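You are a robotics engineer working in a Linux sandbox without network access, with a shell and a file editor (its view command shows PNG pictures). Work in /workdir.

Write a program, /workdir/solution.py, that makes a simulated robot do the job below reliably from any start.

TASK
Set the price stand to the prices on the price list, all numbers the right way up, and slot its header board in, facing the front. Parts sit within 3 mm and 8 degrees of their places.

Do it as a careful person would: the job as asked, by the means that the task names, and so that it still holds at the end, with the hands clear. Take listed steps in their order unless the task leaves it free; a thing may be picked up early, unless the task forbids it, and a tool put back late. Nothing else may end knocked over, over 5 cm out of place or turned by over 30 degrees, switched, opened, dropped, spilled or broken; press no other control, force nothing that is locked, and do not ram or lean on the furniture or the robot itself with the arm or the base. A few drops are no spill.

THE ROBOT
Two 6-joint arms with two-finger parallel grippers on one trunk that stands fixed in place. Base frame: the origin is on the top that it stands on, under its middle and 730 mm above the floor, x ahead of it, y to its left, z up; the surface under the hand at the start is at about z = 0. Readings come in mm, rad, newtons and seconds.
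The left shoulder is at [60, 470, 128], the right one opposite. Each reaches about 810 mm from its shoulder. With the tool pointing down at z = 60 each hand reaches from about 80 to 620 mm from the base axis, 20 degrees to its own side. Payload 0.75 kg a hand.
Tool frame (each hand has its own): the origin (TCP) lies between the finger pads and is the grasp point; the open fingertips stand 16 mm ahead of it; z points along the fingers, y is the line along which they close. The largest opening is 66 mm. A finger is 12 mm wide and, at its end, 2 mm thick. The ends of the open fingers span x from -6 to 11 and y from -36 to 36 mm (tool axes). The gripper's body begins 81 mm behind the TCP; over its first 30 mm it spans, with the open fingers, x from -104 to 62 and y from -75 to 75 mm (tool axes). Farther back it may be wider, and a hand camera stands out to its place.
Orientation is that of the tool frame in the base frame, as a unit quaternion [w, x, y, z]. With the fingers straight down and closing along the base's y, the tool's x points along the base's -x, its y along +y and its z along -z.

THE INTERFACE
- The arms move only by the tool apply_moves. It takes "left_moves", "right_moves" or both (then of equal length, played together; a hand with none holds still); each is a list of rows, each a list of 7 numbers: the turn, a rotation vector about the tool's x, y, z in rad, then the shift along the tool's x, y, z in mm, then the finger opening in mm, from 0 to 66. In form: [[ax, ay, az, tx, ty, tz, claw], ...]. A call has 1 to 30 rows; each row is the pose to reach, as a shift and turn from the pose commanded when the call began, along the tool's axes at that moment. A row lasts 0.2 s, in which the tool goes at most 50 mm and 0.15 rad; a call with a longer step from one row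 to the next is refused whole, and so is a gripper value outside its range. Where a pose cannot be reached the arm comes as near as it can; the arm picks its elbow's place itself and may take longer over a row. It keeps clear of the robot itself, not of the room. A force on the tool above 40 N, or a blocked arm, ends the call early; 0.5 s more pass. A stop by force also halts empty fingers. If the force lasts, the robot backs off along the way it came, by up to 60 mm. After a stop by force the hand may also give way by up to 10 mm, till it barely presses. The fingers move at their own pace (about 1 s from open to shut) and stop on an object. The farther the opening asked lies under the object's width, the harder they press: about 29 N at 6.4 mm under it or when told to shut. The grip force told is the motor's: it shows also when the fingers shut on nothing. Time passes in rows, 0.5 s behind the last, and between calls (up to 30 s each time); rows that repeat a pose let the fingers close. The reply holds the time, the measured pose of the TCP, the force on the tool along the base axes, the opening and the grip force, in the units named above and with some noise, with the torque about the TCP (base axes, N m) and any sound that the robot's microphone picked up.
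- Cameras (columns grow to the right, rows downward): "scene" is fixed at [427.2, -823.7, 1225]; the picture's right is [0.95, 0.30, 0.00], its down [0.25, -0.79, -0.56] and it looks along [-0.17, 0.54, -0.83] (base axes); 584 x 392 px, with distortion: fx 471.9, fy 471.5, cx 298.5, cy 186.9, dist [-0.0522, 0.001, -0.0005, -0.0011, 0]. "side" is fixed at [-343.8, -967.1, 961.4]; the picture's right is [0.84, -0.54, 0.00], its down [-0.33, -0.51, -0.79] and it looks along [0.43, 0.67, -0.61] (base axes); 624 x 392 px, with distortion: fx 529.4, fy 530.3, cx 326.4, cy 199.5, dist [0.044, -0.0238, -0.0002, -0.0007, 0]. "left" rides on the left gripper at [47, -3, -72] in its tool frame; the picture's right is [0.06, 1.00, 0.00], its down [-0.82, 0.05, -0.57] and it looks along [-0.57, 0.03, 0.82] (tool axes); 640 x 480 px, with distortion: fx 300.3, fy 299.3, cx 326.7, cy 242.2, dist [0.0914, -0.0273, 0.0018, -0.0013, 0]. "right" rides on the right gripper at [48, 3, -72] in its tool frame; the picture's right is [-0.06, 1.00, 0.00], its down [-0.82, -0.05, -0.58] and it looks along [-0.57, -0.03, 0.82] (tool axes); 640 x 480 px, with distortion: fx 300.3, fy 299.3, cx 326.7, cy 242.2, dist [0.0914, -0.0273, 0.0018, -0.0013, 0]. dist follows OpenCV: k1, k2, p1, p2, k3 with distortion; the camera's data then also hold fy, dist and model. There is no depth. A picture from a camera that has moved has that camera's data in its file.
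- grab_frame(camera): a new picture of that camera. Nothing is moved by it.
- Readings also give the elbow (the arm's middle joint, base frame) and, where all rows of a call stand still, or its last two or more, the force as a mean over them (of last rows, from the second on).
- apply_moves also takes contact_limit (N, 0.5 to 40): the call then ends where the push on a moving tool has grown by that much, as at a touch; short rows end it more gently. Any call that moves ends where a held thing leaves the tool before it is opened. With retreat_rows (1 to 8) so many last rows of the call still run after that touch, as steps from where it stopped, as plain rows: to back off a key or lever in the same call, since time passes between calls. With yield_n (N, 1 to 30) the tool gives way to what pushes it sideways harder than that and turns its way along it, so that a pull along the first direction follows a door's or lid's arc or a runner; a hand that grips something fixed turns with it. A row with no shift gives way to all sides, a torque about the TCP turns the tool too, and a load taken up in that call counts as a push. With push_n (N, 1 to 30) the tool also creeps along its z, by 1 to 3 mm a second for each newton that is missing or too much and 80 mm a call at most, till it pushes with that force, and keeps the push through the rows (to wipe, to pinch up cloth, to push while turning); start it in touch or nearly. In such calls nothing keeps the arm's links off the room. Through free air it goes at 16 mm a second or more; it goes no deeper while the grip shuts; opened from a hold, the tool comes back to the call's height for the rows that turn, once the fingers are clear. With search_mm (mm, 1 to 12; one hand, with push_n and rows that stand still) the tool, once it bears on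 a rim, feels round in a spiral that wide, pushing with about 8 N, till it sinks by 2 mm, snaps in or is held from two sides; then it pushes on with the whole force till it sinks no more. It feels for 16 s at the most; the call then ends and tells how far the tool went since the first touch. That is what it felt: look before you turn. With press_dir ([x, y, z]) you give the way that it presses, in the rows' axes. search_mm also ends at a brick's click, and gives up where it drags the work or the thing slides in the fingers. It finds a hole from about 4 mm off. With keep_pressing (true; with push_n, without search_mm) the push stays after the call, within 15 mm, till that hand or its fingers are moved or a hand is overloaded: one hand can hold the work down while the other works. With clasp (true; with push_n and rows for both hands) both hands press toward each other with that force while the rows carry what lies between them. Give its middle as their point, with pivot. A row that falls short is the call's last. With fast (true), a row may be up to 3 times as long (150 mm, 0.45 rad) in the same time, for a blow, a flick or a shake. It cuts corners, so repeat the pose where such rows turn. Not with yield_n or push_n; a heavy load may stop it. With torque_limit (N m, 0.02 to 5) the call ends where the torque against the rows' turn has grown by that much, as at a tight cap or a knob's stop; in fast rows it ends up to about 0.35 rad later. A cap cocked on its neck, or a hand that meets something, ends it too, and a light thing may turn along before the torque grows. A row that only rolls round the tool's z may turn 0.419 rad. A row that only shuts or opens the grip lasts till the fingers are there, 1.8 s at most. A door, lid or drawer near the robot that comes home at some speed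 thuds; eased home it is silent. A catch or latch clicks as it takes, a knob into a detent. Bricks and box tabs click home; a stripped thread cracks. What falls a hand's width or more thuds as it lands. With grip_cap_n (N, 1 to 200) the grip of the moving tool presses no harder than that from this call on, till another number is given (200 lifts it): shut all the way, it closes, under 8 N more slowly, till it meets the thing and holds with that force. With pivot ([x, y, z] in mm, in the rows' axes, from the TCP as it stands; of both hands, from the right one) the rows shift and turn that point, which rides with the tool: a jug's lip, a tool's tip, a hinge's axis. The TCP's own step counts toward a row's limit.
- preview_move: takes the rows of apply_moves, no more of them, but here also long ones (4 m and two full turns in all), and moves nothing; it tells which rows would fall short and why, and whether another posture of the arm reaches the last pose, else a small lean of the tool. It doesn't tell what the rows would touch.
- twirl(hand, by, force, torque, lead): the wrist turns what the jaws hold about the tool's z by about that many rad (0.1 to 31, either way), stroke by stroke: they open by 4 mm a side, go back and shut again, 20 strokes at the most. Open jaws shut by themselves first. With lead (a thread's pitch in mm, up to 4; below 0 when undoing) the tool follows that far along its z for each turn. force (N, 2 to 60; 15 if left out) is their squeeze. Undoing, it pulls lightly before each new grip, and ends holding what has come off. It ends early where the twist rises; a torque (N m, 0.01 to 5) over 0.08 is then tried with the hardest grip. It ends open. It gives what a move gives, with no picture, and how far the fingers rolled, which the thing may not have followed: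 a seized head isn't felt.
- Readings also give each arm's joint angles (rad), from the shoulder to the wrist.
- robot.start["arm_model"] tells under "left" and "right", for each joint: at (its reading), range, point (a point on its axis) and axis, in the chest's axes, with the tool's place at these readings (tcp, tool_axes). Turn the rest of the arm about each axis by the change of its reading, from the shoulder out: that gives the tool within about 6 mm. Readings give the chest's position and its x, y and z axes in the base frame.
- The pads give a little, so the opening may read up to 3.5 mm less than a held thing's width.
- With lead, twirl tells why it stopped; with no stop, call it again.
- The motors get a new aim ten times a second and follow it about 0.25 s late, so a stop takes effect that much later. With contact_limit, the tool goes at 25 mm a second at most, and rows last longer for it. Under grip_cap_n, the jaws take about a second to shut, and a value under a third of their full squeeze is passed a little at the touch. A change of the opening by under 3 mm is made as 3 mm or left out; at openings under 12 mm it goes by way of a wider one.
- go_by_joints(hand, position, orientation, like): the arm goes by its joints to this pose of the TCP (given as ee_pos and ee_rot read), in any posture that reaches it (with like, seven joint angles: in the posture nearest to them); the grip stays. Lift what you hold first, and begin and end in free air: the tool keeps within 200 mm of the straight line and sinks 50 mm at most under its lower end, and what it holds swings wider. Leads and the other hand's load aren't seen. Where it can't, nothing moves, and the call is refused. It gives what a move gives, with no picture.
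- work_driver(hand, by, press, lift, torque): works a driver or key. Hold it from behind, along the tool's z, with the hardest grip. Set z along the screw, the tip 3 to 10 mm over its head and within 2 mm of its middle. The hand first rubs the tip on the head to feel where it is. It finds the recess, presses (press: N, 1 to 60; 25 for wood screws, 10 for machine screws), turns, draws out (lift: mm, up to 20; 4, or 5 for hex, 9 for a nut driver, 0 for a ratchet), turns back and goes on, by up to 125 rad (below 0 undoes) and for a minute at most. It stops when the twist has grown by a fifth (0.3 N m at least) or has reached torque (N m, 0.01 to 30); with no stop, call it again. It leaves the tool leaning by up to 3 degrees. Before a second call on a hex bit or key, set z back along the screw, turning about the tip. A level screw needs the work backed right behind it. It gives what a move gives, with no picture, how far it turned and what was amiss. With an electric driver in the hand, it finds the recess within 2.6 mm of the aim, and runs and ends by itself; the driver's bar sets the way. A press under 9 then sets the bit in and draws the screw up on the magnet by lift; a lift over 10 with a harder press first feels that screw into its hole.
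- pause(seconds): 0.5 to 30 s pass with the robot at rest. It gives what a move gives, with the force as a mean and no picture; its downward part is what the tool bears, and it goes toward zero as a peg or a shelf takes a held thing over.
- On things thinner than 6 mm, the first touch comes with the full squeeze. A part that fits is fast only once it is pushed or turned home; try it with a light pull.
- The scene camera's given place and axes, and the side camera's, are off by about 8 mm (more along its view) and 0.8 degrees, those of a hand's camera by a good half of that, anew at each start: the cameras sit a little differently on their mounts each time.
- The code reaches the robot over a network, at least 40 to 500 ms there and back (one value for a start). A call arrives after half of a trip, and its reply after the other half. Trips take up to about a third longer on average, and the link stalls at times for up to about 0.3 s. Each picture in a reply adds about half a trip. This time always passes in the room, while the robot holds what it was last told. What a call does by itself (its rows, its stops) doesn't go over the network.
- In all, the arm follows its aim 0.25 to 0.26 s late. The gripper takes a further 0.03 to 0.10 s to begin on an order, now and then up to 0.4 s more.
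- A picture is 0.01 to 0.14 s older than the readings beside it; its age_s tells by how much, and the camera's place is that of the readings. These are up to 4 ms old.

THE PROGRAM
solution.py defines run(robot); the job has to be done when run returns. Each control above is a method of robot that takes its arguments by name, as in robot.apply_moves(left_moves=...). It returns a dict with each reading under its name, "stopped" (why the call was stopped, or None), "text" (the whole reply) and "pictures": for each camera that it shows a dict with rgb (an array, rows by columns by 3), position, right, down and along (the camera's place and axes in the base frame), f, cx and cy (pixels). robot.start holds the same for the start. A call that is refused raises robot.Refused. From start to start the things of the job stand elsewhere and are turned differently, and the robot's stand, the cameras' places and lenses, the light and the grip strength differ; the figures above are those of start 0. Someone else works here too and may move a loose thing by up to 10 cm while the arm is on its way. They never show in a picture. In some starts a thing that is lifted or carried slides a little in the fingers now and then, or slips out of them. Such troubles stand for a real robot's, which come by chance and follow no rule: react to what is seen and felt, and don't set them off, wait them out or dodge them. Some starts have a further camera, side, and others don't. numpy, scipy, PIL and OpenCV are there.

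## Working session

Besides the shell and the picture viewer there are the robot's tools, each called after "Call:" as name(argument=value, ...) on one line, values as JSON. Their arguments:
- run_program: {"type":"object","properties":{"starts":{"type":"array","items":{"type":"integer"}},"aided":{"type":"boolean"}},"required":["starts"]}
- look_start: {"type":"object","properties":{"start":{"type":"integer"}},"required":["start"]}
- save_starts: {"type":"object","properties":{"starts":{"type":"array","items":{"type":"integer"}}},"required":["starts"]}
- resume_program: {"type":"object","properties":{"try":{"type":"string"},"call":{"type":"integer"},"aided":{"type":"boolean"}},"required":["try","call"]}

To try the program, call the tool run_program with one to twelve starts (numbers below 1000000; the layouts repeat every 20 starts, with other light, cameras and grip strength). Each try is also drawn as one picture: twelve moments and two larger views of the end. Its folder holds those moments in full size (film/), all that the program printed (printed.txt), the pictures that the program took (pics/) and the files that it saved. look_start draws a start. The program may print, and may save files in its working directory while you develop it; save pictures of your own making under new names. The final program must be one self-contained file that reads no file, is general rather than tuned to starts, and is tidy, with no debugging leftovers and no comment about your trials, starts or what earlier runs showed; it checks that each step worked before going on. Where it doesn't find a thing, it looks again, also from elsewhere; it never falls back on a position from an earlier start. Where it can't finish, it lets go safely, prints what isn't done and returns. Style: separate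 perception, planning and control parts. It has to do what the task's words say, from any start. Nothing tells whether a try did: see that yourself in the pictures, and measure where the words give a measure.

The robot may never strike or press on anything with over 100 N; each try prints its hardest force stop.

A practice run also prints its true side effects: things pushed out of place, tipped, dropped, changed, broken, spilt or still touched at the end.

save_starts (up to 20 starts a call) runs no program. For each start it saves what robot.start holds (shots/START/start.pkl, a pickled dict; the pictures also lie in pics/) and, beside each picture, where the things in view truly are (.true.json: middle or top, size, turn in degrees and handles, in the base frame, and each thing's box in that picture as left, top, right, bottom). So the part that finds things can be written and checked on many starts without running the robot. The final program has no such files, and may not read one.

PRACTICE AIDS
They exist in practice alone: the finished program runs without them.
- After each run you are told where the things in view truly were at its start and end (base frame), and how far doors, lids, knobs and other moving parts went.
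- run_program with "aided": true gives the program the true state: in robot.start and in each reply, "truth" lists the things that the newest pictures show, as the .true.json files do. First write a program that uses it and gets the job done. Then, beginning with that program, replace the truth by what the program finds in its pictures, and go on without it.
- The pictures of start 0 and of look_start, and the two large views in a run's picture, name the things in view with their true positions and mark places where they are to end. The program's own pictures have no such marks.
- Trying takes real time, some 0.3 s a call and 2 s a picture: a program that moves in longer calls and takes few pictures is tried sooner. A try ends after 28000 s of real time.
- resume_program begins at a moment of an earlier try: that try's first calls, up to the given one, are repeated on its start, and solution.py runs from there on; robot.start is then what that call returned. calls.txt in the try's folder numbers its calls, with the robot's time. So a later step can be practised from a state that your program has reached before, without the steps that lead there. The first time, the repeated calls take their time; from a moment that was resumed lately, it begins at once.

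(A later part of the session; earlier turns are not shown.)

```bash
cd /workdir && ls -la . parts dev && wc -l parts/* && cat build.sh
```

```text
.:
total 164
drwxr-xr-x  9 agent agent   4096 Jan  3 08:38 .
drwxr-xr-x 22 root  root    4096 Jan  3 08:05 ..
-rwxr-xr-x  1 agent agent    388 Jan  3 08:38 build.sh
drwxr-xr-x  2 agent agent   4096 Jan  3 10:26 dev
drwxr-xr-x  2 agent agent   4096 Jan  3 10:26 parts
drwxr-xr-x  2 agent agent   4096 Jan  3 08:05 pics
drwxr-xr-x 38 agent agent   4096 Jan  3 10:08 runs
drwxr-xr-x 22 agent agent   4096 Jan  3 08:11 shots
-rw-r--r--  1 agent agent 122157 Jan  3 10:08 solution.py
drwxr-xr-x  3 agent agent   4096 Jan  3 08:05 start0
drwxr-xr-x  2 agent agent   4096 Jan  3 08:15 v

dev:
total 85792
drwxr-xr-x 2 agent agent     4096 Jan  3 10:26 .
drwxr-xr-x 9 agent agent     4096 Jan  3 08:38 ..
-rw-r--r-- 1 agent agent     1510 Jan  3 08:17 an1.py
-rw-r--r-- 1 agent agent  1643559 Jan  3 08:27 blocks.pkl
-rw-r--r-- 1 agent agent 19700697 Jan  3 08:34 boards.pkl
-rw-r--r-- 1 agent agent    58098 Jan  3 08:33 calib.pkl
-rw-r--r-- 1 agent agent   856493 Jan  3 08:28 cams.pkl
-rw-r--r-- 1 agent agent     1077 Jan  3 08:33 data.py
-rw-r--r-- 1 agent agent     5784 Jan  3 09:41 debug.py
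-rw-r--r-- 1 agent agent 32540162 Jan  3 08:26 faces.pkl
-rw-r--r-- 1 agent agent     1461 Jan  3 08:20 fing.py
-rw-r--r-- 1 agent agent     2503 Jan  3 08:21 fing2.py
-rw-r--r-- 1 agent agent     2232 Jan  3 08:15 fit0.py
-rw-r--r-- 1 agent agent     4584 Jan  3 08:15 fit1.py
-rw-r--r-- 1 agent agent     3188 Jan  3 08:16 fit2.py
-rw-r--r-- 1 agent agent     4395 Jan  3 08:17 fit2b.py
-rw-r--r-- 1 agent agent      932 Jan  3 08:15 geo.py
-rw-r--r-- 1 agent agent     1502 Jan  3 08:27 glyphs.py
-rw-r--r-- 1 agent agent     1772 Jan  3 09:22 lay.py
-rwxr-xr-x 1 agent agent      226 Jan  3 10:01 lg.sh
-rw-r--r-- 1 agent agent      251 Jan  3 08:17 lib.py
-rw-r--r-- 1 agent agent 31851993 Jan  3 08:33 lists.pkl
-rw-r--r-- 1 agent agent      657 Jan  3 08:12 mont.py
-rw-r--r-- 1 agent agent     1130 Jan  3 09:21 moves.py
-rw-r--r-- 1 agent agent      376 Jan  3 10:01 nostand.py
-rw-r--r-- 1 agent agent      104 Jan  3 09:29 p_board.py
-rw-r--r-- 1 agent agent     1906 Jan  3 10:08 p_drop.py
-rw-r--r-- 1 agent agent      863 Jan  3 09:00 p_servo.py
-rw-r--r-- 1 agent agent     1126 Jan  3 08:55 plot.py
-rw-r--r-- 1 agent agent     1483 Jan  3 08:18 probe_head.py
-rw-r--r-- 1 agent agent      881 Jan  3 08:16 rect1.py
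-rw-r--r-- 1 agent agent     1977 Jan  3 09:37 rv.py
-rw-r--r-- 1 agent agent      348 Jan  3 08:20 showlog.py
-rwxr-xr-x 1 agent agent      408 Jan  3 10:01 sm.sh
-rw-r--r-- 1 agent agent     2234 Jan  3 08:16 standfit.pkl
-rw-r--r-- 1 agent agent   884644 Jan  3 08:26 stands.pkl
-rw-r--r-- 1 agent agent      130 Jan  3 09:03 sub.py
-rw-r--r-- 1 agent agent      872 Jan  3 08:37 t10.py
-rw-r--r-- 1 agent agent      860 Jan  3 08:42 t11.py
-rw-r--r-- 1 agent agent      673 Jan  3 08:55 t12.py
-rw-r--r-- 1 agent agent     1472 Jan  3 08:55 t13.py
-rw-r--r-- 1 agent agent      379 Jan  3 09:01 t14.py
-rw-r--r-- 1 agent agent     1056 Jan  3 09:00 t15.py
-rw-r--r-- 1 agent agent      762 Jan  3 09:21 t16.py
-rw-r--r-- 1 agent agent     1626 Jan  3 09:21 t17.py
-rw-r--r-- 1 agent agent      487 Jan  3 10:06 t18.py
-rw-r--r-- 1 agent agent     1377 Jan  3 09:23 t19.py
-rw-r--r-- 1 agent agent      781 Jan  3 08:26 t2.py
-rw-r--r-- 1 agent agent     1709 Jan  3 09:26 t20.py
-rw-r--r-- 1 agent agent      649 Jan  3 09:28 t21.py
-rw-r--r-- 1 agent agent      725 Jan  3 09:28 t22.py
-rw-r--r-- 1 agent agent      737 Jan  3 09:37 t23.py
-rw-r--r-- 1 agent agent     1064 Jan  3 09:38 t24.py
-rw-r--r-- 1 agent agent     1318 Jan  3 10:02 t25.py
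-rw-r--r-- 1 agent agent      383 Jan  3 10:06 t26.py
-rw-r--r-- 1 agent agent      746 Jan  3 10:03 t27.py
-rw-r--r-- 1 agent agent      450 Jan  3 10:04 t28.py
-rw-r--r-- 1 agent agent      919 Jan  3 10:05 t29.py
-rw-r--r-- 1 agent agent      675 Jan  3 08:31 t3.py
-rw-r--r-- 1 agent agent     1057 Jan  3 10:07 t30.py
-rw-r--r-- 1 agent agent     1479 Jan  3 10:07 t31.py
-rw-r--r-- 1 agent agent      554 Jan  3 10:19 t32.py
-rw-r--r-- 1 agent agent     1072 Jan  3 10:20 t33.py
-rw-r--r-- 1 agent agent      540 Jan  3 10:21 t34.py
-rw-r--r-- 1 agent agent      782 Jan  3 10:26 t35.py
-rw-r--r-- 1 agent agent      724 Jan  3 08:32 t4.py
-rw-r--r-- 1 agent agent     1049 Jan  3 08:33 t5.py
-rw-r--r-- 1 agent agent     1961 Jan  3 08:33 t6.py
-rw-r--r-- 1 agent agent     1320 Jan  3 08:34 t7.py
-rw-r--r-- 1 agent agent     1518 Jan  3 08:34 t8.py
-rw-r--r-- 1 agent agent      339 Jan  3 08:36 t9.py
-rw-r--r-- 1 agent agent     1190 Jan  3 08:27 t_block.py
-rw-r--r-- 1 agent agent     2259 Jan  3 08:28 t_cal.py
-rw-r--r-- 1 agent agent     1225 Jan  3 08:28 t_cal2.py
-rw-r--r-- 1 agent agent     1053 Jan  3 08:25 t_stand.py
-rw-r--r-- 1 agent agent     1436 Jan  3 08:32 t_world.py
-rw-r--r-- 1 agent agent     1938 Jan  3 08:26 templ.py

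parts:
total 176
drwxr-xr-x 2 agent agent  4096 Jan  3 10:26 .
drwxr-xr-x 9 agent agent  4096 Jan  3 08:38 ..
-rw-r--r-- 1 agent agent   557 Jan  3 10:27 00_head.py
-rw-r--r-- 1 agent agent  9141 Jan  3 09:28 10_geometry.py
-rw-r--r-- 1 agent agent 15025 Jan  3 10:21 20_pictures.py
-rw-r--r-- 1 agent agent  2173 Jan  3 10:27 25_hand.py
-rw-r--r-- 1 agent agent  5037 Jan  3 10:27 30_stand.py
-rw-r--r-- 1 agent agent  2937 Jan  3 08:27 35_glyphs.py
-rw-r--r-- 1 agent agent  7169 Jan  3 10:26 36_blocks.py
-rw-r--r-- 1 agent agent  8045 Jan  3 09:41 37_list.py
-rw-r--r-- 1 agent agent  6064 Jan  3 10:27 38_strays.py
-rw-r--r-- 1 agent agent  1879 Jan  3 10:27 39_table.py
-rw-r--r-- 1 agent agent  9409 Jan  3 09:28 40_world.py
-rw-r--r-- 1 agent agent 10290 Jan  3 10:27 45_scene.py
-rw-r--r-- 1 agent agent 12316 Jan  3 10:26 50_planning.py
-rw-r--r-- 1 agent agent  2628 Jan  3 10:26 55_handover.py
-rw-r--r-- 1 agent agent  8465 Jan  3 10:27 60_control.py
-rw-r--r-- 1 agent agent  6419 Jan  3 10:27 65_worker.py
-rw-r--r-- 1 agent agent  1695 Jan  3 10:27 68_setter.py
-rw-r--r-- 1 agent agent 10710 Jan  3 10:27 70_job.py
-rw-r--r-- 1 agent agent  7597 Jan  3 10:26 75_board.py
-rw-r--r-- 1 agent agent   285 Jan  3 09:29 90_run.py
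    18 parts/00_head.py
   230 parts/10_geometry.py
   301 parts/20_pictures.py
    41 parts/25_hand.py
    97 parts/30_stand.py
    34 parts/35_glyphs.py
   131 parts/36_blocks.py
   150 parts/37_list.py
   107 parts/38_strays.py
    38 parts/39_table.py
   187 parts/40_world.py
   196 parts/45_scene.py
   248 parts/50_planning.py
    44 parts/55_handover.py
   181 parts/60_control.py
   140 parts/65_worker.py
    39 parts/68_setter.py
   203 parts/70_job.py
   154 parts/75_board.py
    10 parts/90_run.py
  2549 total
#!/bin/bash
# build.sh [final]
cd /workdir
python3 - "$@" <<'P'
import glob,sys
s='\n\n'.join(open(f).read().rstrip('\n')+'\n' for f in sorted(glob.glob('parts/*.py')))
if 'final' not in sys.argv: s+=open('dev/debug.py').read()
for a in sys.argv[1:]:
    if a.endswith('.py'): s+=open(a).read()
open('solution.py','w').write(s); compile(s,'s','exec'); print(len(s.split('\n')),'lines')
P
```

```bash
cd /workdir && cat parts/68_setter.py parts/70_job.py
```

```text
# ======================================================================
# The job: what blocks and board have in common
# ======================================================================

class Setter:
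    """Chooses grips, lowers loads into their places and lets go of them."""

    HOLDS, LEAVING_GAPS = (), ()

    def __init__(self, worker):
        self.worker, self.scene = worker, worker.scene
        self.tried = []

    def room(self, *but):
        return Room(self.scene.obstacles(but))

    def grips(self, room, place, gaps):
        """The grips at a place; those that have been tried there before cost more."""
        found = grips(self.worker.models, room, place, self.HOLDS, gaps)
        for grip in found:
            grip.cost += sum(model is grip.model and close(tool, place @ grip.hold.tool, 12, 12) for model, tool in self.tried)
        return sorted(found, key=lambda grip: grip.cost)

    def leaving(self, hand, place, room=None):
        """The grip with which the load, as it lies in the hand, could be left at a place."""
        options = grips([hand.model], room or self.room(), place, [hand.load.hold], self.LEAVING_GAPS, strict=False)
        return options[0] if options else None

    @staticmethod
    def sink(hand, mouth, depth):
        """Lowers the load from just above a hole's mouth to its floor; False if it stays on the rim."""
        tool = mouth @ hand.load.hold.tool
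        return (hand.feel_down(raised(tool, -6), (2.5, 4))
                and hand.feel_down(raised(hand.tool, tool[2, 3] - depth - 1 - hand.tool[2, 3]), [2.5]))

    @staticmethod
    def let_go(hand, opening):
        hand.set_fingers(opening)
        hand.rise(45)
# ======================================================================
# The job: setting the numbers
# ======================================================================

class BlockSetter(Setter):
    """Brings the number blocks into their holes. A step is (block, hole, Transfer)."""

    HOLDS, LEAVING_GAPS = BLOCK_HOLDS, LEAVING

    def __init__(self, worker):
        super().__init__(worker)
        self.prices = {}

    @property
    def open_holes(self):
        return [hole for hole in self.prices if hole not in self.scene.seated]

    def takes(self, thing):
        return self.grips(self.room(thing), thing.place, TAKING)

    def relay(self, thing, takes, leaves, **how):
        room = self.room(thing)
        return relayed_transfer(room, free_spots(room, self.scene.table.bare_spots()), thing.place, takes, leaves, **how)

    def righting_step(self, things):
        """Stands one of some blocks upright on a free spot, or lays it where that can be done next."""
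        leaves = upright_grips(self.worker.models)
        for thing in things:
            takes = self.takes(thing)
            if plan := self.relay(thing, takes, leaves) or self.relay(thing, takes, leaves, rests=BLOCK.lying):
                return thing, None, plan
        return None

    def setting_step(self):
        """Brings a block to its hole, or to a spot from which it can get there."""
        scene, worker, room = self.scene, self.worker, self.room()
        leaves = {hole: self.grips(room, scene.stand @ STAND.seat(hole), LEAVING) for hole in self.open_holes}
        options = []
        for thing in scene.blocks:
            holes = [hole for hole in leaves if self.prices[hole] == thing.kind and leaves[hole]]
            if holes and (takes := self.takes(thing)):
                options += [(thing, hole, takes, direct_transfer(takes, leaves[hole])) for hole in holes]
        direct = [(thing, hole, plan) for thing, hole, _, plan in options if plan and plan.cost < 2.6]
        if direct:
            return min(direct, key=lambda option: option[2].take.cost - 0.8 * option[2].leave.cost
                       + (worker.hand_of(option[2].take) in worker.parked))
        for thing, hole, takes, plan in sorted(options, key=lambda option: option[2][0].cost):
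            relay = self.relay(thing, takes, leaves[hole])
            if relay or plan:
                return thing, hole, plan if plan and not (relay and relay.cost < plan.cost) else relay
        return None

    def freeing_step(self):
        """Moves the nearest neighbour of a block that there is no room to grip; spare blocks stay."""
        scene, wanted = self.scene, {STRAY, *(self.prices[hole] for hole in self.open_holes)}
        for thing in (thing for thing in scene.blocks if thing.kind in wanted):
            places = {other: other.place for other in scene.blocks if other is not thing and other.kind in wanted}
            places.update({hole: scene.stand @ STAND.seat(hole) for hole in self.prices if hole in scene.seated})
            for other in sorted(places, key=lambda other: apart(places[other], thing.place)[0]):
                if close(places[other], thing.place, 65, 180) and self.grips(self.room(other), places[other], TAKING):
                    return self.righting_step([scene.unseat(other) if other in scene.seated else other])
        return None

    def choose(self):
        strays = [thing for thing in self.scene.blocks if thing.kind is STRAY]
        if strays and (step := self.righting_step(strays) or self.freeing_step()):
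            return step
        return self.setting_step() or self.freeing_step()

    def take(self, thing, grip):
        worker, hand = self.worker, self.worker.hand_of(grip)
        self.tried.append((grip.model, thing.place @ grip.hold.tool))
        worker.go(hand, above(thing.place @ grip.hold.tool, 44), grip.hold.width + TAKING[0])
        worker.look(hand)
        place = self.scene.block_as_last_seen(thing) if thing.present else None
        if place is None:
            thing.present = False
            raise Setback("the block has gone")
        options = grips([hand.model], self.room(thing), place, [grip.hold], TAKING, strict=False)
        if not options:
            raise Setback("there is no room for the fingers")
        tool, hand.opening, thing.present = place @ grip.hold.tool, options[0].opening, False
        hand.home_in(tool, 20)
        hand.press_to(tool, contact_limit=15)
        if any(close(hand.tool, raised(tool, -depth), 3.5, 3) for depth in (0, 3)):
            hand.set_fingers(0)
        if not -4 < hand.width - grip.hold.width < 2:
            self.let_go(hand, options[0].opening)
            raise Setback("the block wasn't gripped")
        in_hand = inverse(hand.tool) @ place
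        in_hand[1, 3] = inverse(grip.hold.tool)[1, 3]
        hand.load = Load(thing.kind, in_hand, hand.width)
        hand.rise(25)

    def measure_load(self, hand):
        """Looks at the held block and at what lies under it; False if its digit can't be made out."""
        self.worker.look(hand)
        view, load = self.scene.views(1)[0], hand.load
        starts = [load.pad @ twist(np.array([0, angle * DEG, 0, x, 0, z])) @ inverse(load.pad)
                  for angle, x, z in sorted(grid((0, -20, 20), (0, -5, 5), (0, 5)), key=np.count_nonzero)]
        fit = load.kind is not STRAY and BLOCK.track(view, load.kind, inverse(hand.model.mount) @ load.in_hand,
                                                     spread_about(load.pad, (2, 15, 2), (5, 0.7, 5)), starts)
        if fit:
            load.in_hand = hand.model.mount @ fit.seen_as
        return bool(fit)

    def insert(self, hand, hole):
        worker, scene, load = self.worker, self.scene, hand.load
        self.tried.append((hand.model, scene.stand @ STAND.seat(hole) @ load.hold.tool))
        stand_is_fresh = False
        for _ in range(4):
            worker.go(hand, raised(scene.stand @ STAND.mouth(*hole), 30) @ load.hold.tool)
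            measured = self.measure_load(hand)
            stand = scene.stand_as_last_seen()
            if stand is None and not stand_is_fresh:
                worker.locate(STAND, scene.stand[:3, 3])
                stand_is_fresh = True
                continue
            stand = scene.stand if stand is None else stand
            mouth, grip = stand @ STAND.mouth(*hole), self.leaving(hand, stand @ STAND.seat(hole))
            if grip is None or not measured:
                break
            if close(hand.tool @ load.in_hand, raised(mouth, 30), 12, 8):
                hand.home_in(mouth @ load.hold.tool, 4)
                if self.sink(hand, mouth, STAND.HOLE_DEPTH):
                    self.let_go(hand, grip.opening)
                    scene.seated[hole] = load.kind
                    worker.look(hand)
                    self.inspect([hole])
                    return
                hand.rise(25)
        raise Setback("the block didn't go in")

    def inspect(self, holes):
        """Makes sure of the digits in some holes; a hole counts as open again unless some picture shows it right."""
        scene, confirmed = self.scene, set()
        for hole in holes:
            for sight in (None, (0, 0.35, -0.94), (0.4, 0.2, -0.89), (-0.4, 0.2, -0.89)):
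                top = carry(scene.stand @ STAND.seat(hole), 2 * BLOCK.MIDDLE)
                if hole not in confirmed and (sight is None or self.worker.look_at(top, scene.stand[:3, :3] @ sight, 180)):
                    confirmed.update(other for other in holes if other not in confirmed and scene.block_in_hole(other))
        for hole in set(holes) - confirmed:
            del scene.seated[hole]

    def set_down(self, hand, place):
        self.worker.go(hand, above(place @ hand.load.hold.tool, 40))
        self.measure_load(hand)
        tool, grip = place @ hand.load.hold.tool, self.leaving(hand, place)
        if grip is None or self.room().clearance([(BLOCK.solid, place, 0.0)], table=False) < 4:
            raise Setback("there is no room for the block")
        hand.follow([above(tool, height) for height in (28, 16, 7)])
        hand.press_to(raised(tool, -0.5))
        self.let_go(hand, grip.opening)
        self.worker.look(hand)

    def put_aside(self, hand):
        """Leaves a held block on a free spot of the table near by, upright if that can be."""
        room, now = self.room(), hand.tool @ hand.load.in_hand
        places = [(cost + math.dist((x, y), now[:2, 3]) / 200 + tilt_of(rest), flat_pose(x, y, yaw_of(now) + turned) @ rest)
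                  for x, y, cost in free_spots(room, self.scene.table.bare_spots())
                  for turned in np.arange(0, 360, 60) * DEG for rest in (np.eye(4), *BLOCK.lying)]
        tools = np.array([place for _, place in places]).reshape(-1, 4, 4) @ hand.load.hold.tool
        costs = rough_cost(hand.model, tools) + [cost + apart(place, now)[1] / 2 for cost, place in places]
        possible = (places[k][1] for k in np.argsort(costs) if hand.load and self.leaving(hand, places[k][1], room))
        for place in itertools.islice(possible, 6):
            with suppress(Setback):
                self.set_down(hand, place)

    def count(self):
        return len(self.scene.blocks) + len(self.scene.seated)

    def search(self, near, found, most=None):
        """Looks for blocks, upright or fallen, until `found()` holds."""
        examined = []
        return self.worker.search(near, lambda: found() or self.worker.examine(examined) or found(), most)

    def perform(self, thing, hole, plan):
        """Carries out a step, and looks for the block if it isn't accounted for afterwards."""
        hand, count = self.worker.hand_of(plan.take), self.count()
        with suppress(Setback):
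            self.take(thing, plan.take)
            if plan.via is None:
                self.insert(hand, hole)
            else:
                self.set_down(hand, plan.via)
        if hand.load:
            self.put_aside(hand)
        if hand.load:
            raise Stuck("there is nowhere to leave a block")
        if self.count() < count:
            self.search(hand.let_go_at * (1, 1, 0) + BLOCK.MIDDLE, lambda: self.count() >= count, 5)

    def run(self):
        for _ in range(5 * len(self.prices)):
            if not self.open_holes:
                self.inspect(list(self.prices))
            step = self.choose()
            if not (step or self.open_holes):
                return
            if not (step or self.search(self.scene.stand[:3, 3], self.choose)):
                raise Stuck("a block is missing or out of reach")
            self.perform(*step or self.choose())
        raise Stuck("too many steps have failed")
```

```bash
cd /workdir && cat parts/75_board.py parts/90_run.py dev/debug.py
```

```text
# ======================================================================
# The job: slotting the header board in
# ======================================================================

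class BoardSetter(Setter):
    """Brings the header board into its slot, with the free hand's camera looking on."""

    OPENINGS = PINCHING

    def watch(self, hand, place, doubt):
        """Has a free hand photograph the board's face, and returns the Fit or None."""
        worker, scene = self.worker, self.scene
        for side in [None] * (hand not in worker.parked) + [0, 35, -35, 60, -60]:
            with suppress(Setback):
                if side is not None:
                    sight = place[:3, :3] @ turn((0, 0, side * DEG)) @ (0, 0.85, -0.53)
                    worker.face(hand, carry(place, (0, 0, 25)), sight, 250, (0, 0.05, 1))
                worker.look(hand)
                fit = scene.track(BOARD, scene.views(1)[0], place, doubt + spread(1, 3), (24, 16, 10, 6, 3, 2))
                if fit:
                    return fit
        return None

    def along_top(self, place, doubt, reaches):
        """The board's place, corrected sideways by its upper edge in the latest picture; None if it isn't there."""
        view = self.scene.views(1)[0]
        fit = self.scene.track(BOARD_TOP, view, place, doubt + spread(0.3, 0.5), reaches)
        if fit is None:
            return None
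        unsure = spread_about(shift(0, 0, BOARD.HEIGHT), (10, 10, 0.1), (30, 0.1, 30))
        return blend(place, doubt, view.camera @ fit.seen_as, fit.information_with(unsure))[0]

    def measure_load(self, hand):
        """Finds how the board lies in the hand, and returns the stand's place as seen from
        that hand; None unless both cameras see the stand."""
        scene, load = self.scene, hand.load
        place = hand.tool @ load.in_hand
        doubt = spread_about(load.pad, (0.3, 10, 0.5), (6, 0.4, 6))
        fit = self.watch(self.worker.other(hand), place, doubt)
        if fit is None:
            raise Setback("the board's face can't be seen")
        from_other = inverse(scene.views(1)[0].camera @ fit.seen_as)
        stands = [scene.stand_as_last_seen()]
        self.worker.look(hand)
        stands.append(scene.stand_as_last_seen())
        linked = all(stand is not None for stand in stands)
        seen = stands[1] @ inverse(from_other @ stands[0]) if linked else inverse(from_other)
        unsure = (spread_about(shift(0, 0, 37), (3, 0.2, 1), 0.4 if linked else 3)
                  + doubt_of(fit.seen_as, spread(0, (0, 0, 5))))
        place, doubt = blend(hand.tool @ load.in_hand, doubt, seen, fit.information_with(unsure))
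        better = self.along_top(place, doubt, (6, 3, 2))
        load.in_hand = inverse(hand.tool) @ (place if better is None else better)
        return stands[1] if linked else None

    def straddle(self, hand, place, grip, way):
        """Comes from the direction `way` to a hold on the board, and pinches it."""
        self.worker.travel(hand, shift(*50 * way) @ place @ grip.hold.tool, grip.opening)
        self.worker.look(hand)
        place = self.along_top(place, spread((0.5, 0.5, 3), (4, 5, 2)), (20, 12, 6, 3, 2))
        if place is None:
            raise Setback("the board has gone")
        tool = place @ grip.hold.tool
        hand.follow([shift(*distance * way) @ tool for distance in (45, 40)])
        if hand.follow([shift(*distance * way) @ tool for distance in (30, 20, 10, 0)], contact_limit=15):
            hand.steer(tool)
        if close(hand.tool, tool, 4, 3):
            hand.set_fingers(0)
        if not 2.5 < hand.width < 6.5:
            self.withdraw(hand, grip.opening, way)
            raise Setback("the board wasn't gripped")
        in_hand = inverse(grip.hold.tool)
        in_hand[[0, 2], 3] = (inverse(hand.tool) @ place)[[0, 2], 3]
        hand.load = Load(BOARD, in_hand, hand.width)

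    @staticmethod
    def withdraw(hand, opening, way):
        hand.set_fingers(opening)
        hand.follow([shift(*distance * way) @ hand.tool for distance in (4, 15, 30, 45, 55)])

    def plan(self, takes):
        room = Room(self.scene.solids([BOARD]))
        leaves = grips(self.worker.models, room, self.scene.stand @ STAND.seat(SLOT), BOARD_HOLDS, PINCHING)
        direct = direct_transfer(takes, leaves)
        return direct if direct and direct.cost < 4 else handed_transfer(room, takes, leaves) or direct

    def take(self):
        """Draws the board out of its holder; returns the hand that is to slot it in."""
        worker, scene = self.worker, self.scene
        place = scene.fixtures[BOARD].place
        worker.look_at(carry(place, (0, 0, 35)), unit(place[:3, 1] - UP), 230)
        if scene.as_last_seen(scene.fixtures[BOARD]) is None:
            worker.locate(BOARD, place[:3, 3])
        thing = scene.fixtures[BOARD]
        plan = self.plan([grip for grip in grips(worker.models, Room(scene.solids([BOARD])), thing.place, BOARD_HOLDS, PINCHING)
                          if (thing, grip.model, grip.hold) not in self.tried])
        if plan is None:
            raise Stuck("the board or its slot is out of reach")
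        hand = worker.hand_of(plan.take)
        self.tried.add((thing, hand.model, plan.take.hold))
        worker.park(worker.other(hand))
        self.straddle(hand, thing.place, plan.take, UP)
        scene.fixtures.pop(BOARD).present = False
        hand.rise(35)
        if plan.via is not None:
            self.hand_over(hand, plan)

    def hand_over(self, hand, plan):
        worker, other = self.worker, self.worker.other(hand)
        worker.go(hand, plan.via @ inverse(hand.load.in_hand))
        with suppress(Setback):
            self.measure_load(hand)
        place = hand.tool @ hand.load.in_hand
        self.straddle(other, place, plan.leave, -(place @ plan.leave.hold.tool)[:3, 2])
        self.withdraw(hand, ASTRIDE, -hand.tool[:3, 2])
        worker.park(hand)

    def insert(self, hand):
        worker, scene = self.worker, self.scene
        worker.go(hand, raised(scene.stand @ STAND.SLOT_MOUTH, 32) @ inverse(hand.load.in_hand))
        for _ in range(12):
            stand = self.measure_load(hand)
            if stand is None:
                hand.rise(40)
                worker.locate(STAND, scene.stand[:3, 3])
                return
            mouth, seat, place = stand @ STAND.SLOT_MOUTH, stand @ STAND.seat(SLOT), hand.tool @ hand.load.in_hand
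            grip = self.leaving(hand, seat)
            if grip is None or not close(place, mouth, 50, 15):
                break
            if close(place, seat, 3, 2):
                self.let_go(hand, grip.opening)
                scene.seated[SLOT] = BOARD
                return
            if place[2, 3] > mouth[2, 3] + 15:
                hand.home_in(mouth @ inverse(hand.load.in_hand), 6)
            elif place[2, 3] > mouth[2, 3] + 1 and close(place, mouth, 12, 1):
                hand.steer(raised(mouth, 2) @ inverse(hand.load.in_hand))
                if not self.sink(hand, mouth, STAND.SLOT_DEPTH):
                    hand.rise(30)
            else:
                hand.rise(35)
        raise Setback("the board didn't go in")

    def run(self):
        for _ in range(12):
            if SLOT in self.scene.seated:
                return
            hand = next((hand for hand in self.worker.hands if hand.load), None)
            with suppress(Setback):
                if hand is None:
                    self.take()
                else:
                    self.insert(hand)
        raise Stuck("too many steps have failed")
def run(robot):
    worker = Worker(robot)
    try:
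        worker.survey()
        BlockSetter(worker, worker.read_prices()).run()
        BoardSetter(worker).run()
    except Stuck as reason:
        print("Not done:", reason)
    for hand in worker.hands:
        worker.park(hand)


# ---- development logging ----
import pickle as _pk, time as _time, traceback as _tb
_F=open('log.txt','w'); _CALLS=[]; _DEPTH=[0]; _STATE={'pic':0,'call':0,'t':0}; _VIEWS=[]; _MOVES=[]
def _fmt(a):
    if isinstance(a,np.ndarray) and a.shape==(4,4): return f'P({a[0,3]:.1f},{a[1,3]:.1f},{a[2,3]:.1f} yaw{math.atan2(a[1,0],a[0,0])/DEG:.1f} tilt{tilt_of(a)/DEG:.1f})'
    if isinstance(a,np.ndarray) and a.ndim>1: return 'M'
    if isinstance(a,list) and len(a)>8: return f'[{len(a)} items]'
    if isinstance(a,np.ndarray): return str(np.round(a,1).tolist())
    if isinstance(a,(float,np.floating)): return f'{a:.2f}'
    if isinstance(a,Thing): return f'<{_fmt(a.kind)} {_fmt(a.place)}>'
    if isinstance(a,Shape): return a.NAME
    if isinstance(a,Hand): return a.side
    if isinstance(a,Grip): return f'G({"L" if a.model.kinematics.shoulder[1]>0 else "R"} {_fmt(a.hold.tool)} o{a.opening} c{a.cost:.2f})'
    if isinstance(a,Transfer): return f'T({_fmt(a.take)} o{a.leave.opening} c{a.cost:.2f} via {_fmt(a.via)})'
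    if isinstance(a,Fit): return f'Fit({len(a.agreeing)}/{len(a.visible)} {_fmt(a.seen_as)})'
    if isinstance(a,(list,tuple)): return '['+' '.join(_fmt(x) for x in a[:8])+']'
    if isinstance(a,(int,str,bool,dict,type(None),np.bool_,np.integer)): return str(a)
    return type(a).__name__
def log(*a):
    _F.write(f"{_STATE['call']:3d} {_STATE['t']:6.1f} "+'  '*_DEPTH[0]+' '.join(_fmt(x) for x in a)+'\n'); _F.flush()
def _trace(cls,*names,after=None,enter=True):
    for name in names:
        if not hasattr(cls,name): continue
        def make(f,name):
            def g(self,*a,**k):
                if enter: log('>',name,*a)
                _DEPTH[0]+=1; t=_time.process_time()
                try: r=f(self,*a,**k)
                finally: _DEPTH[0]-=1
                t=_time.process_time()-t
                log('<',name,*([] if enter else a),'=',r,*(after(self,*a) if after else []),f'cpu{t:.1f}' if t>1 else ''); return r
            return g
        setattr(cls,name,make(getattr(cls,name),name))
class _Robot:
    def __init__(s,r): s._r=r; s.start=r.start; s.Refused=r.Refused
    def __getattr__(s,n):
        def f(**k):
            r=getattr(s._r,n)(**k); _STATE['call']+=1; _STATE['t']=r.get('time_s',_STATE['t'])
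            if r.get('stopped'): log('STOPPED',n,r['stopped'])
            for l in r['text'].split('\n'):
                if l and not l.startswith(('time_s','left_','right_','chest','left joints allow','right joints allow','age_s')) and n!='grab_frame': log('REMARK',l)
            if n=='grab_frame': _STATE['last']=r
            _CALLS.append((n,k,{a:b for a,b in r.items() if a!='pictures'})); return r
        return f
def _mv(name,target):
    f=getattr(Hand,name)
    def g(self,*a,**k):
        r=f(self,*a,**k); t=target(*a)
        log('.',name,self.side[0],t,'err',(self.tool-t)[:3,3],apart(self.tool,t)[1]/DEG,'F',np.array(_CALLS[-1][2][self.side+'_force']).round(),'w',float(self.width)); return r
    setattr(Hand,name,g)
_mv('follow',lambda t:t[-1]); _mv('steer',lambda t:t)
def _init(self,*a): log('!!!',type(self).__name__,*a); Exception.__init__(self,*a)
Setback.__init__=_init; Stuck.__init__=_init
_photo=Hand.photograph
def _photo2(self):
    v,s=_photo(self); r=_STATE['last']; p=dict(r['pictures'][self.side]); p['rgb']=cv2.imencode('.png',np.asarray(p['rgb'])[...,::-1],[cv2.IMWRITE_PNG_COMPRESSION,1])[1]
    _VIEWS.append(dict(pic=p,side=self.side,width=self.width,truth=r.get('truth'),shot=s,hand=self,load=self.load and (_fmt(self.load.kind),self.load.in_hand),call=_STATE['call'])); log('PIC',len(_VIEWS)-1,self.side); return v,s
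Hand.photograph=_photo2
_study=Worker.study
def _study2(self,hand,view,shot):
    r=_study(self,hand,view,shot)
    for d in _VIEWS:
        if d['shot'] is shot: d.update(things=[(_fmt(t.kind),t.place) for t in self.scene.world.things if t.present],seated={k:_fmt(v) if k==SLOT else v for k,v in self.scene.seated.items()},then=shot.camera,list_place=self.scene.list_place,holder=self.scene.holder_place,robot=[(s.corners,p) for s,p in view.robot])
    log('  sees',' '.join(_fmt(t.kind) for t,_,_ in shot.sightings),'slip',shot.slip[:3]/DEG,shot.slip[3:]); return r
Worker.study=_study2
_trace(Worker,'survey','read_prices','look_at','search','locate')
_trace(Scene,'find','map_anew','block_in_hole',enter=False)
_trace(BlockSetter,'choose',enter=False)
_trace(BlockSetter,'take','insert','set_down','put_aside')
_trace(BlockSetter,'measure_load',after=lambda s,h:[h.load and h.load.in_hand],enter=False)
_trace(BoardSetter,'take','insert','hand_over','straddle')
_trace(BoardSetter,'plan','watch',enter=False)
_trace(Hand,'feel_down',enter=False)
def _rel(s,h):
    st=s.scene.stand_as_last_seen()
    return [] if st is None else ['in_hand',h.load.in_hand,'rel',untwist(inverse(st@STAND.SLOT_MOUTH)@h.tool@h.load.in_hand)/np.repeat([DEG,1],3)]
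_trace(BoardSetter,'measure_load',enter=False,after=_rel)
_track=BlockShape.track
def _track2(self,view,digit,guess,*a,**k):
    f=_track(self,view,digit,guess,*a,**k); log('  block track',digit,f,*([untwist(inverse(guess)@f.seen_as)/np.repeat([DEG,1],3),self.read(view,f.seen_as)[digit]] if f and digit is not None else [])); return f
BlockShape.track=_track2
_run=run
def run(robot):
    try: _run(_Robot(robot))
    except Exception: log(_tb.format_exc()); print(_tb.format_exc()[-600:])
    finally:
        for d in _VIEWS:
            s=d.pop('shot'); h=d.pop('hand'); d.update(camera=s.camera,tool=s.tool,mount=s.model.mount,white=h.white,angles=s.angles,errors=s.model.errors)
        _pk.dump(dict(views=_VIEWS,start={k:v for k,v in robot.start.items() if k!='pictures'}),open('views.pkl','wb')); _pk.dump(dict(calls=_CALLS,moves=_MOVES),open('calls.pkl','wb'))
        log('END cpu',_time.process_time())
```

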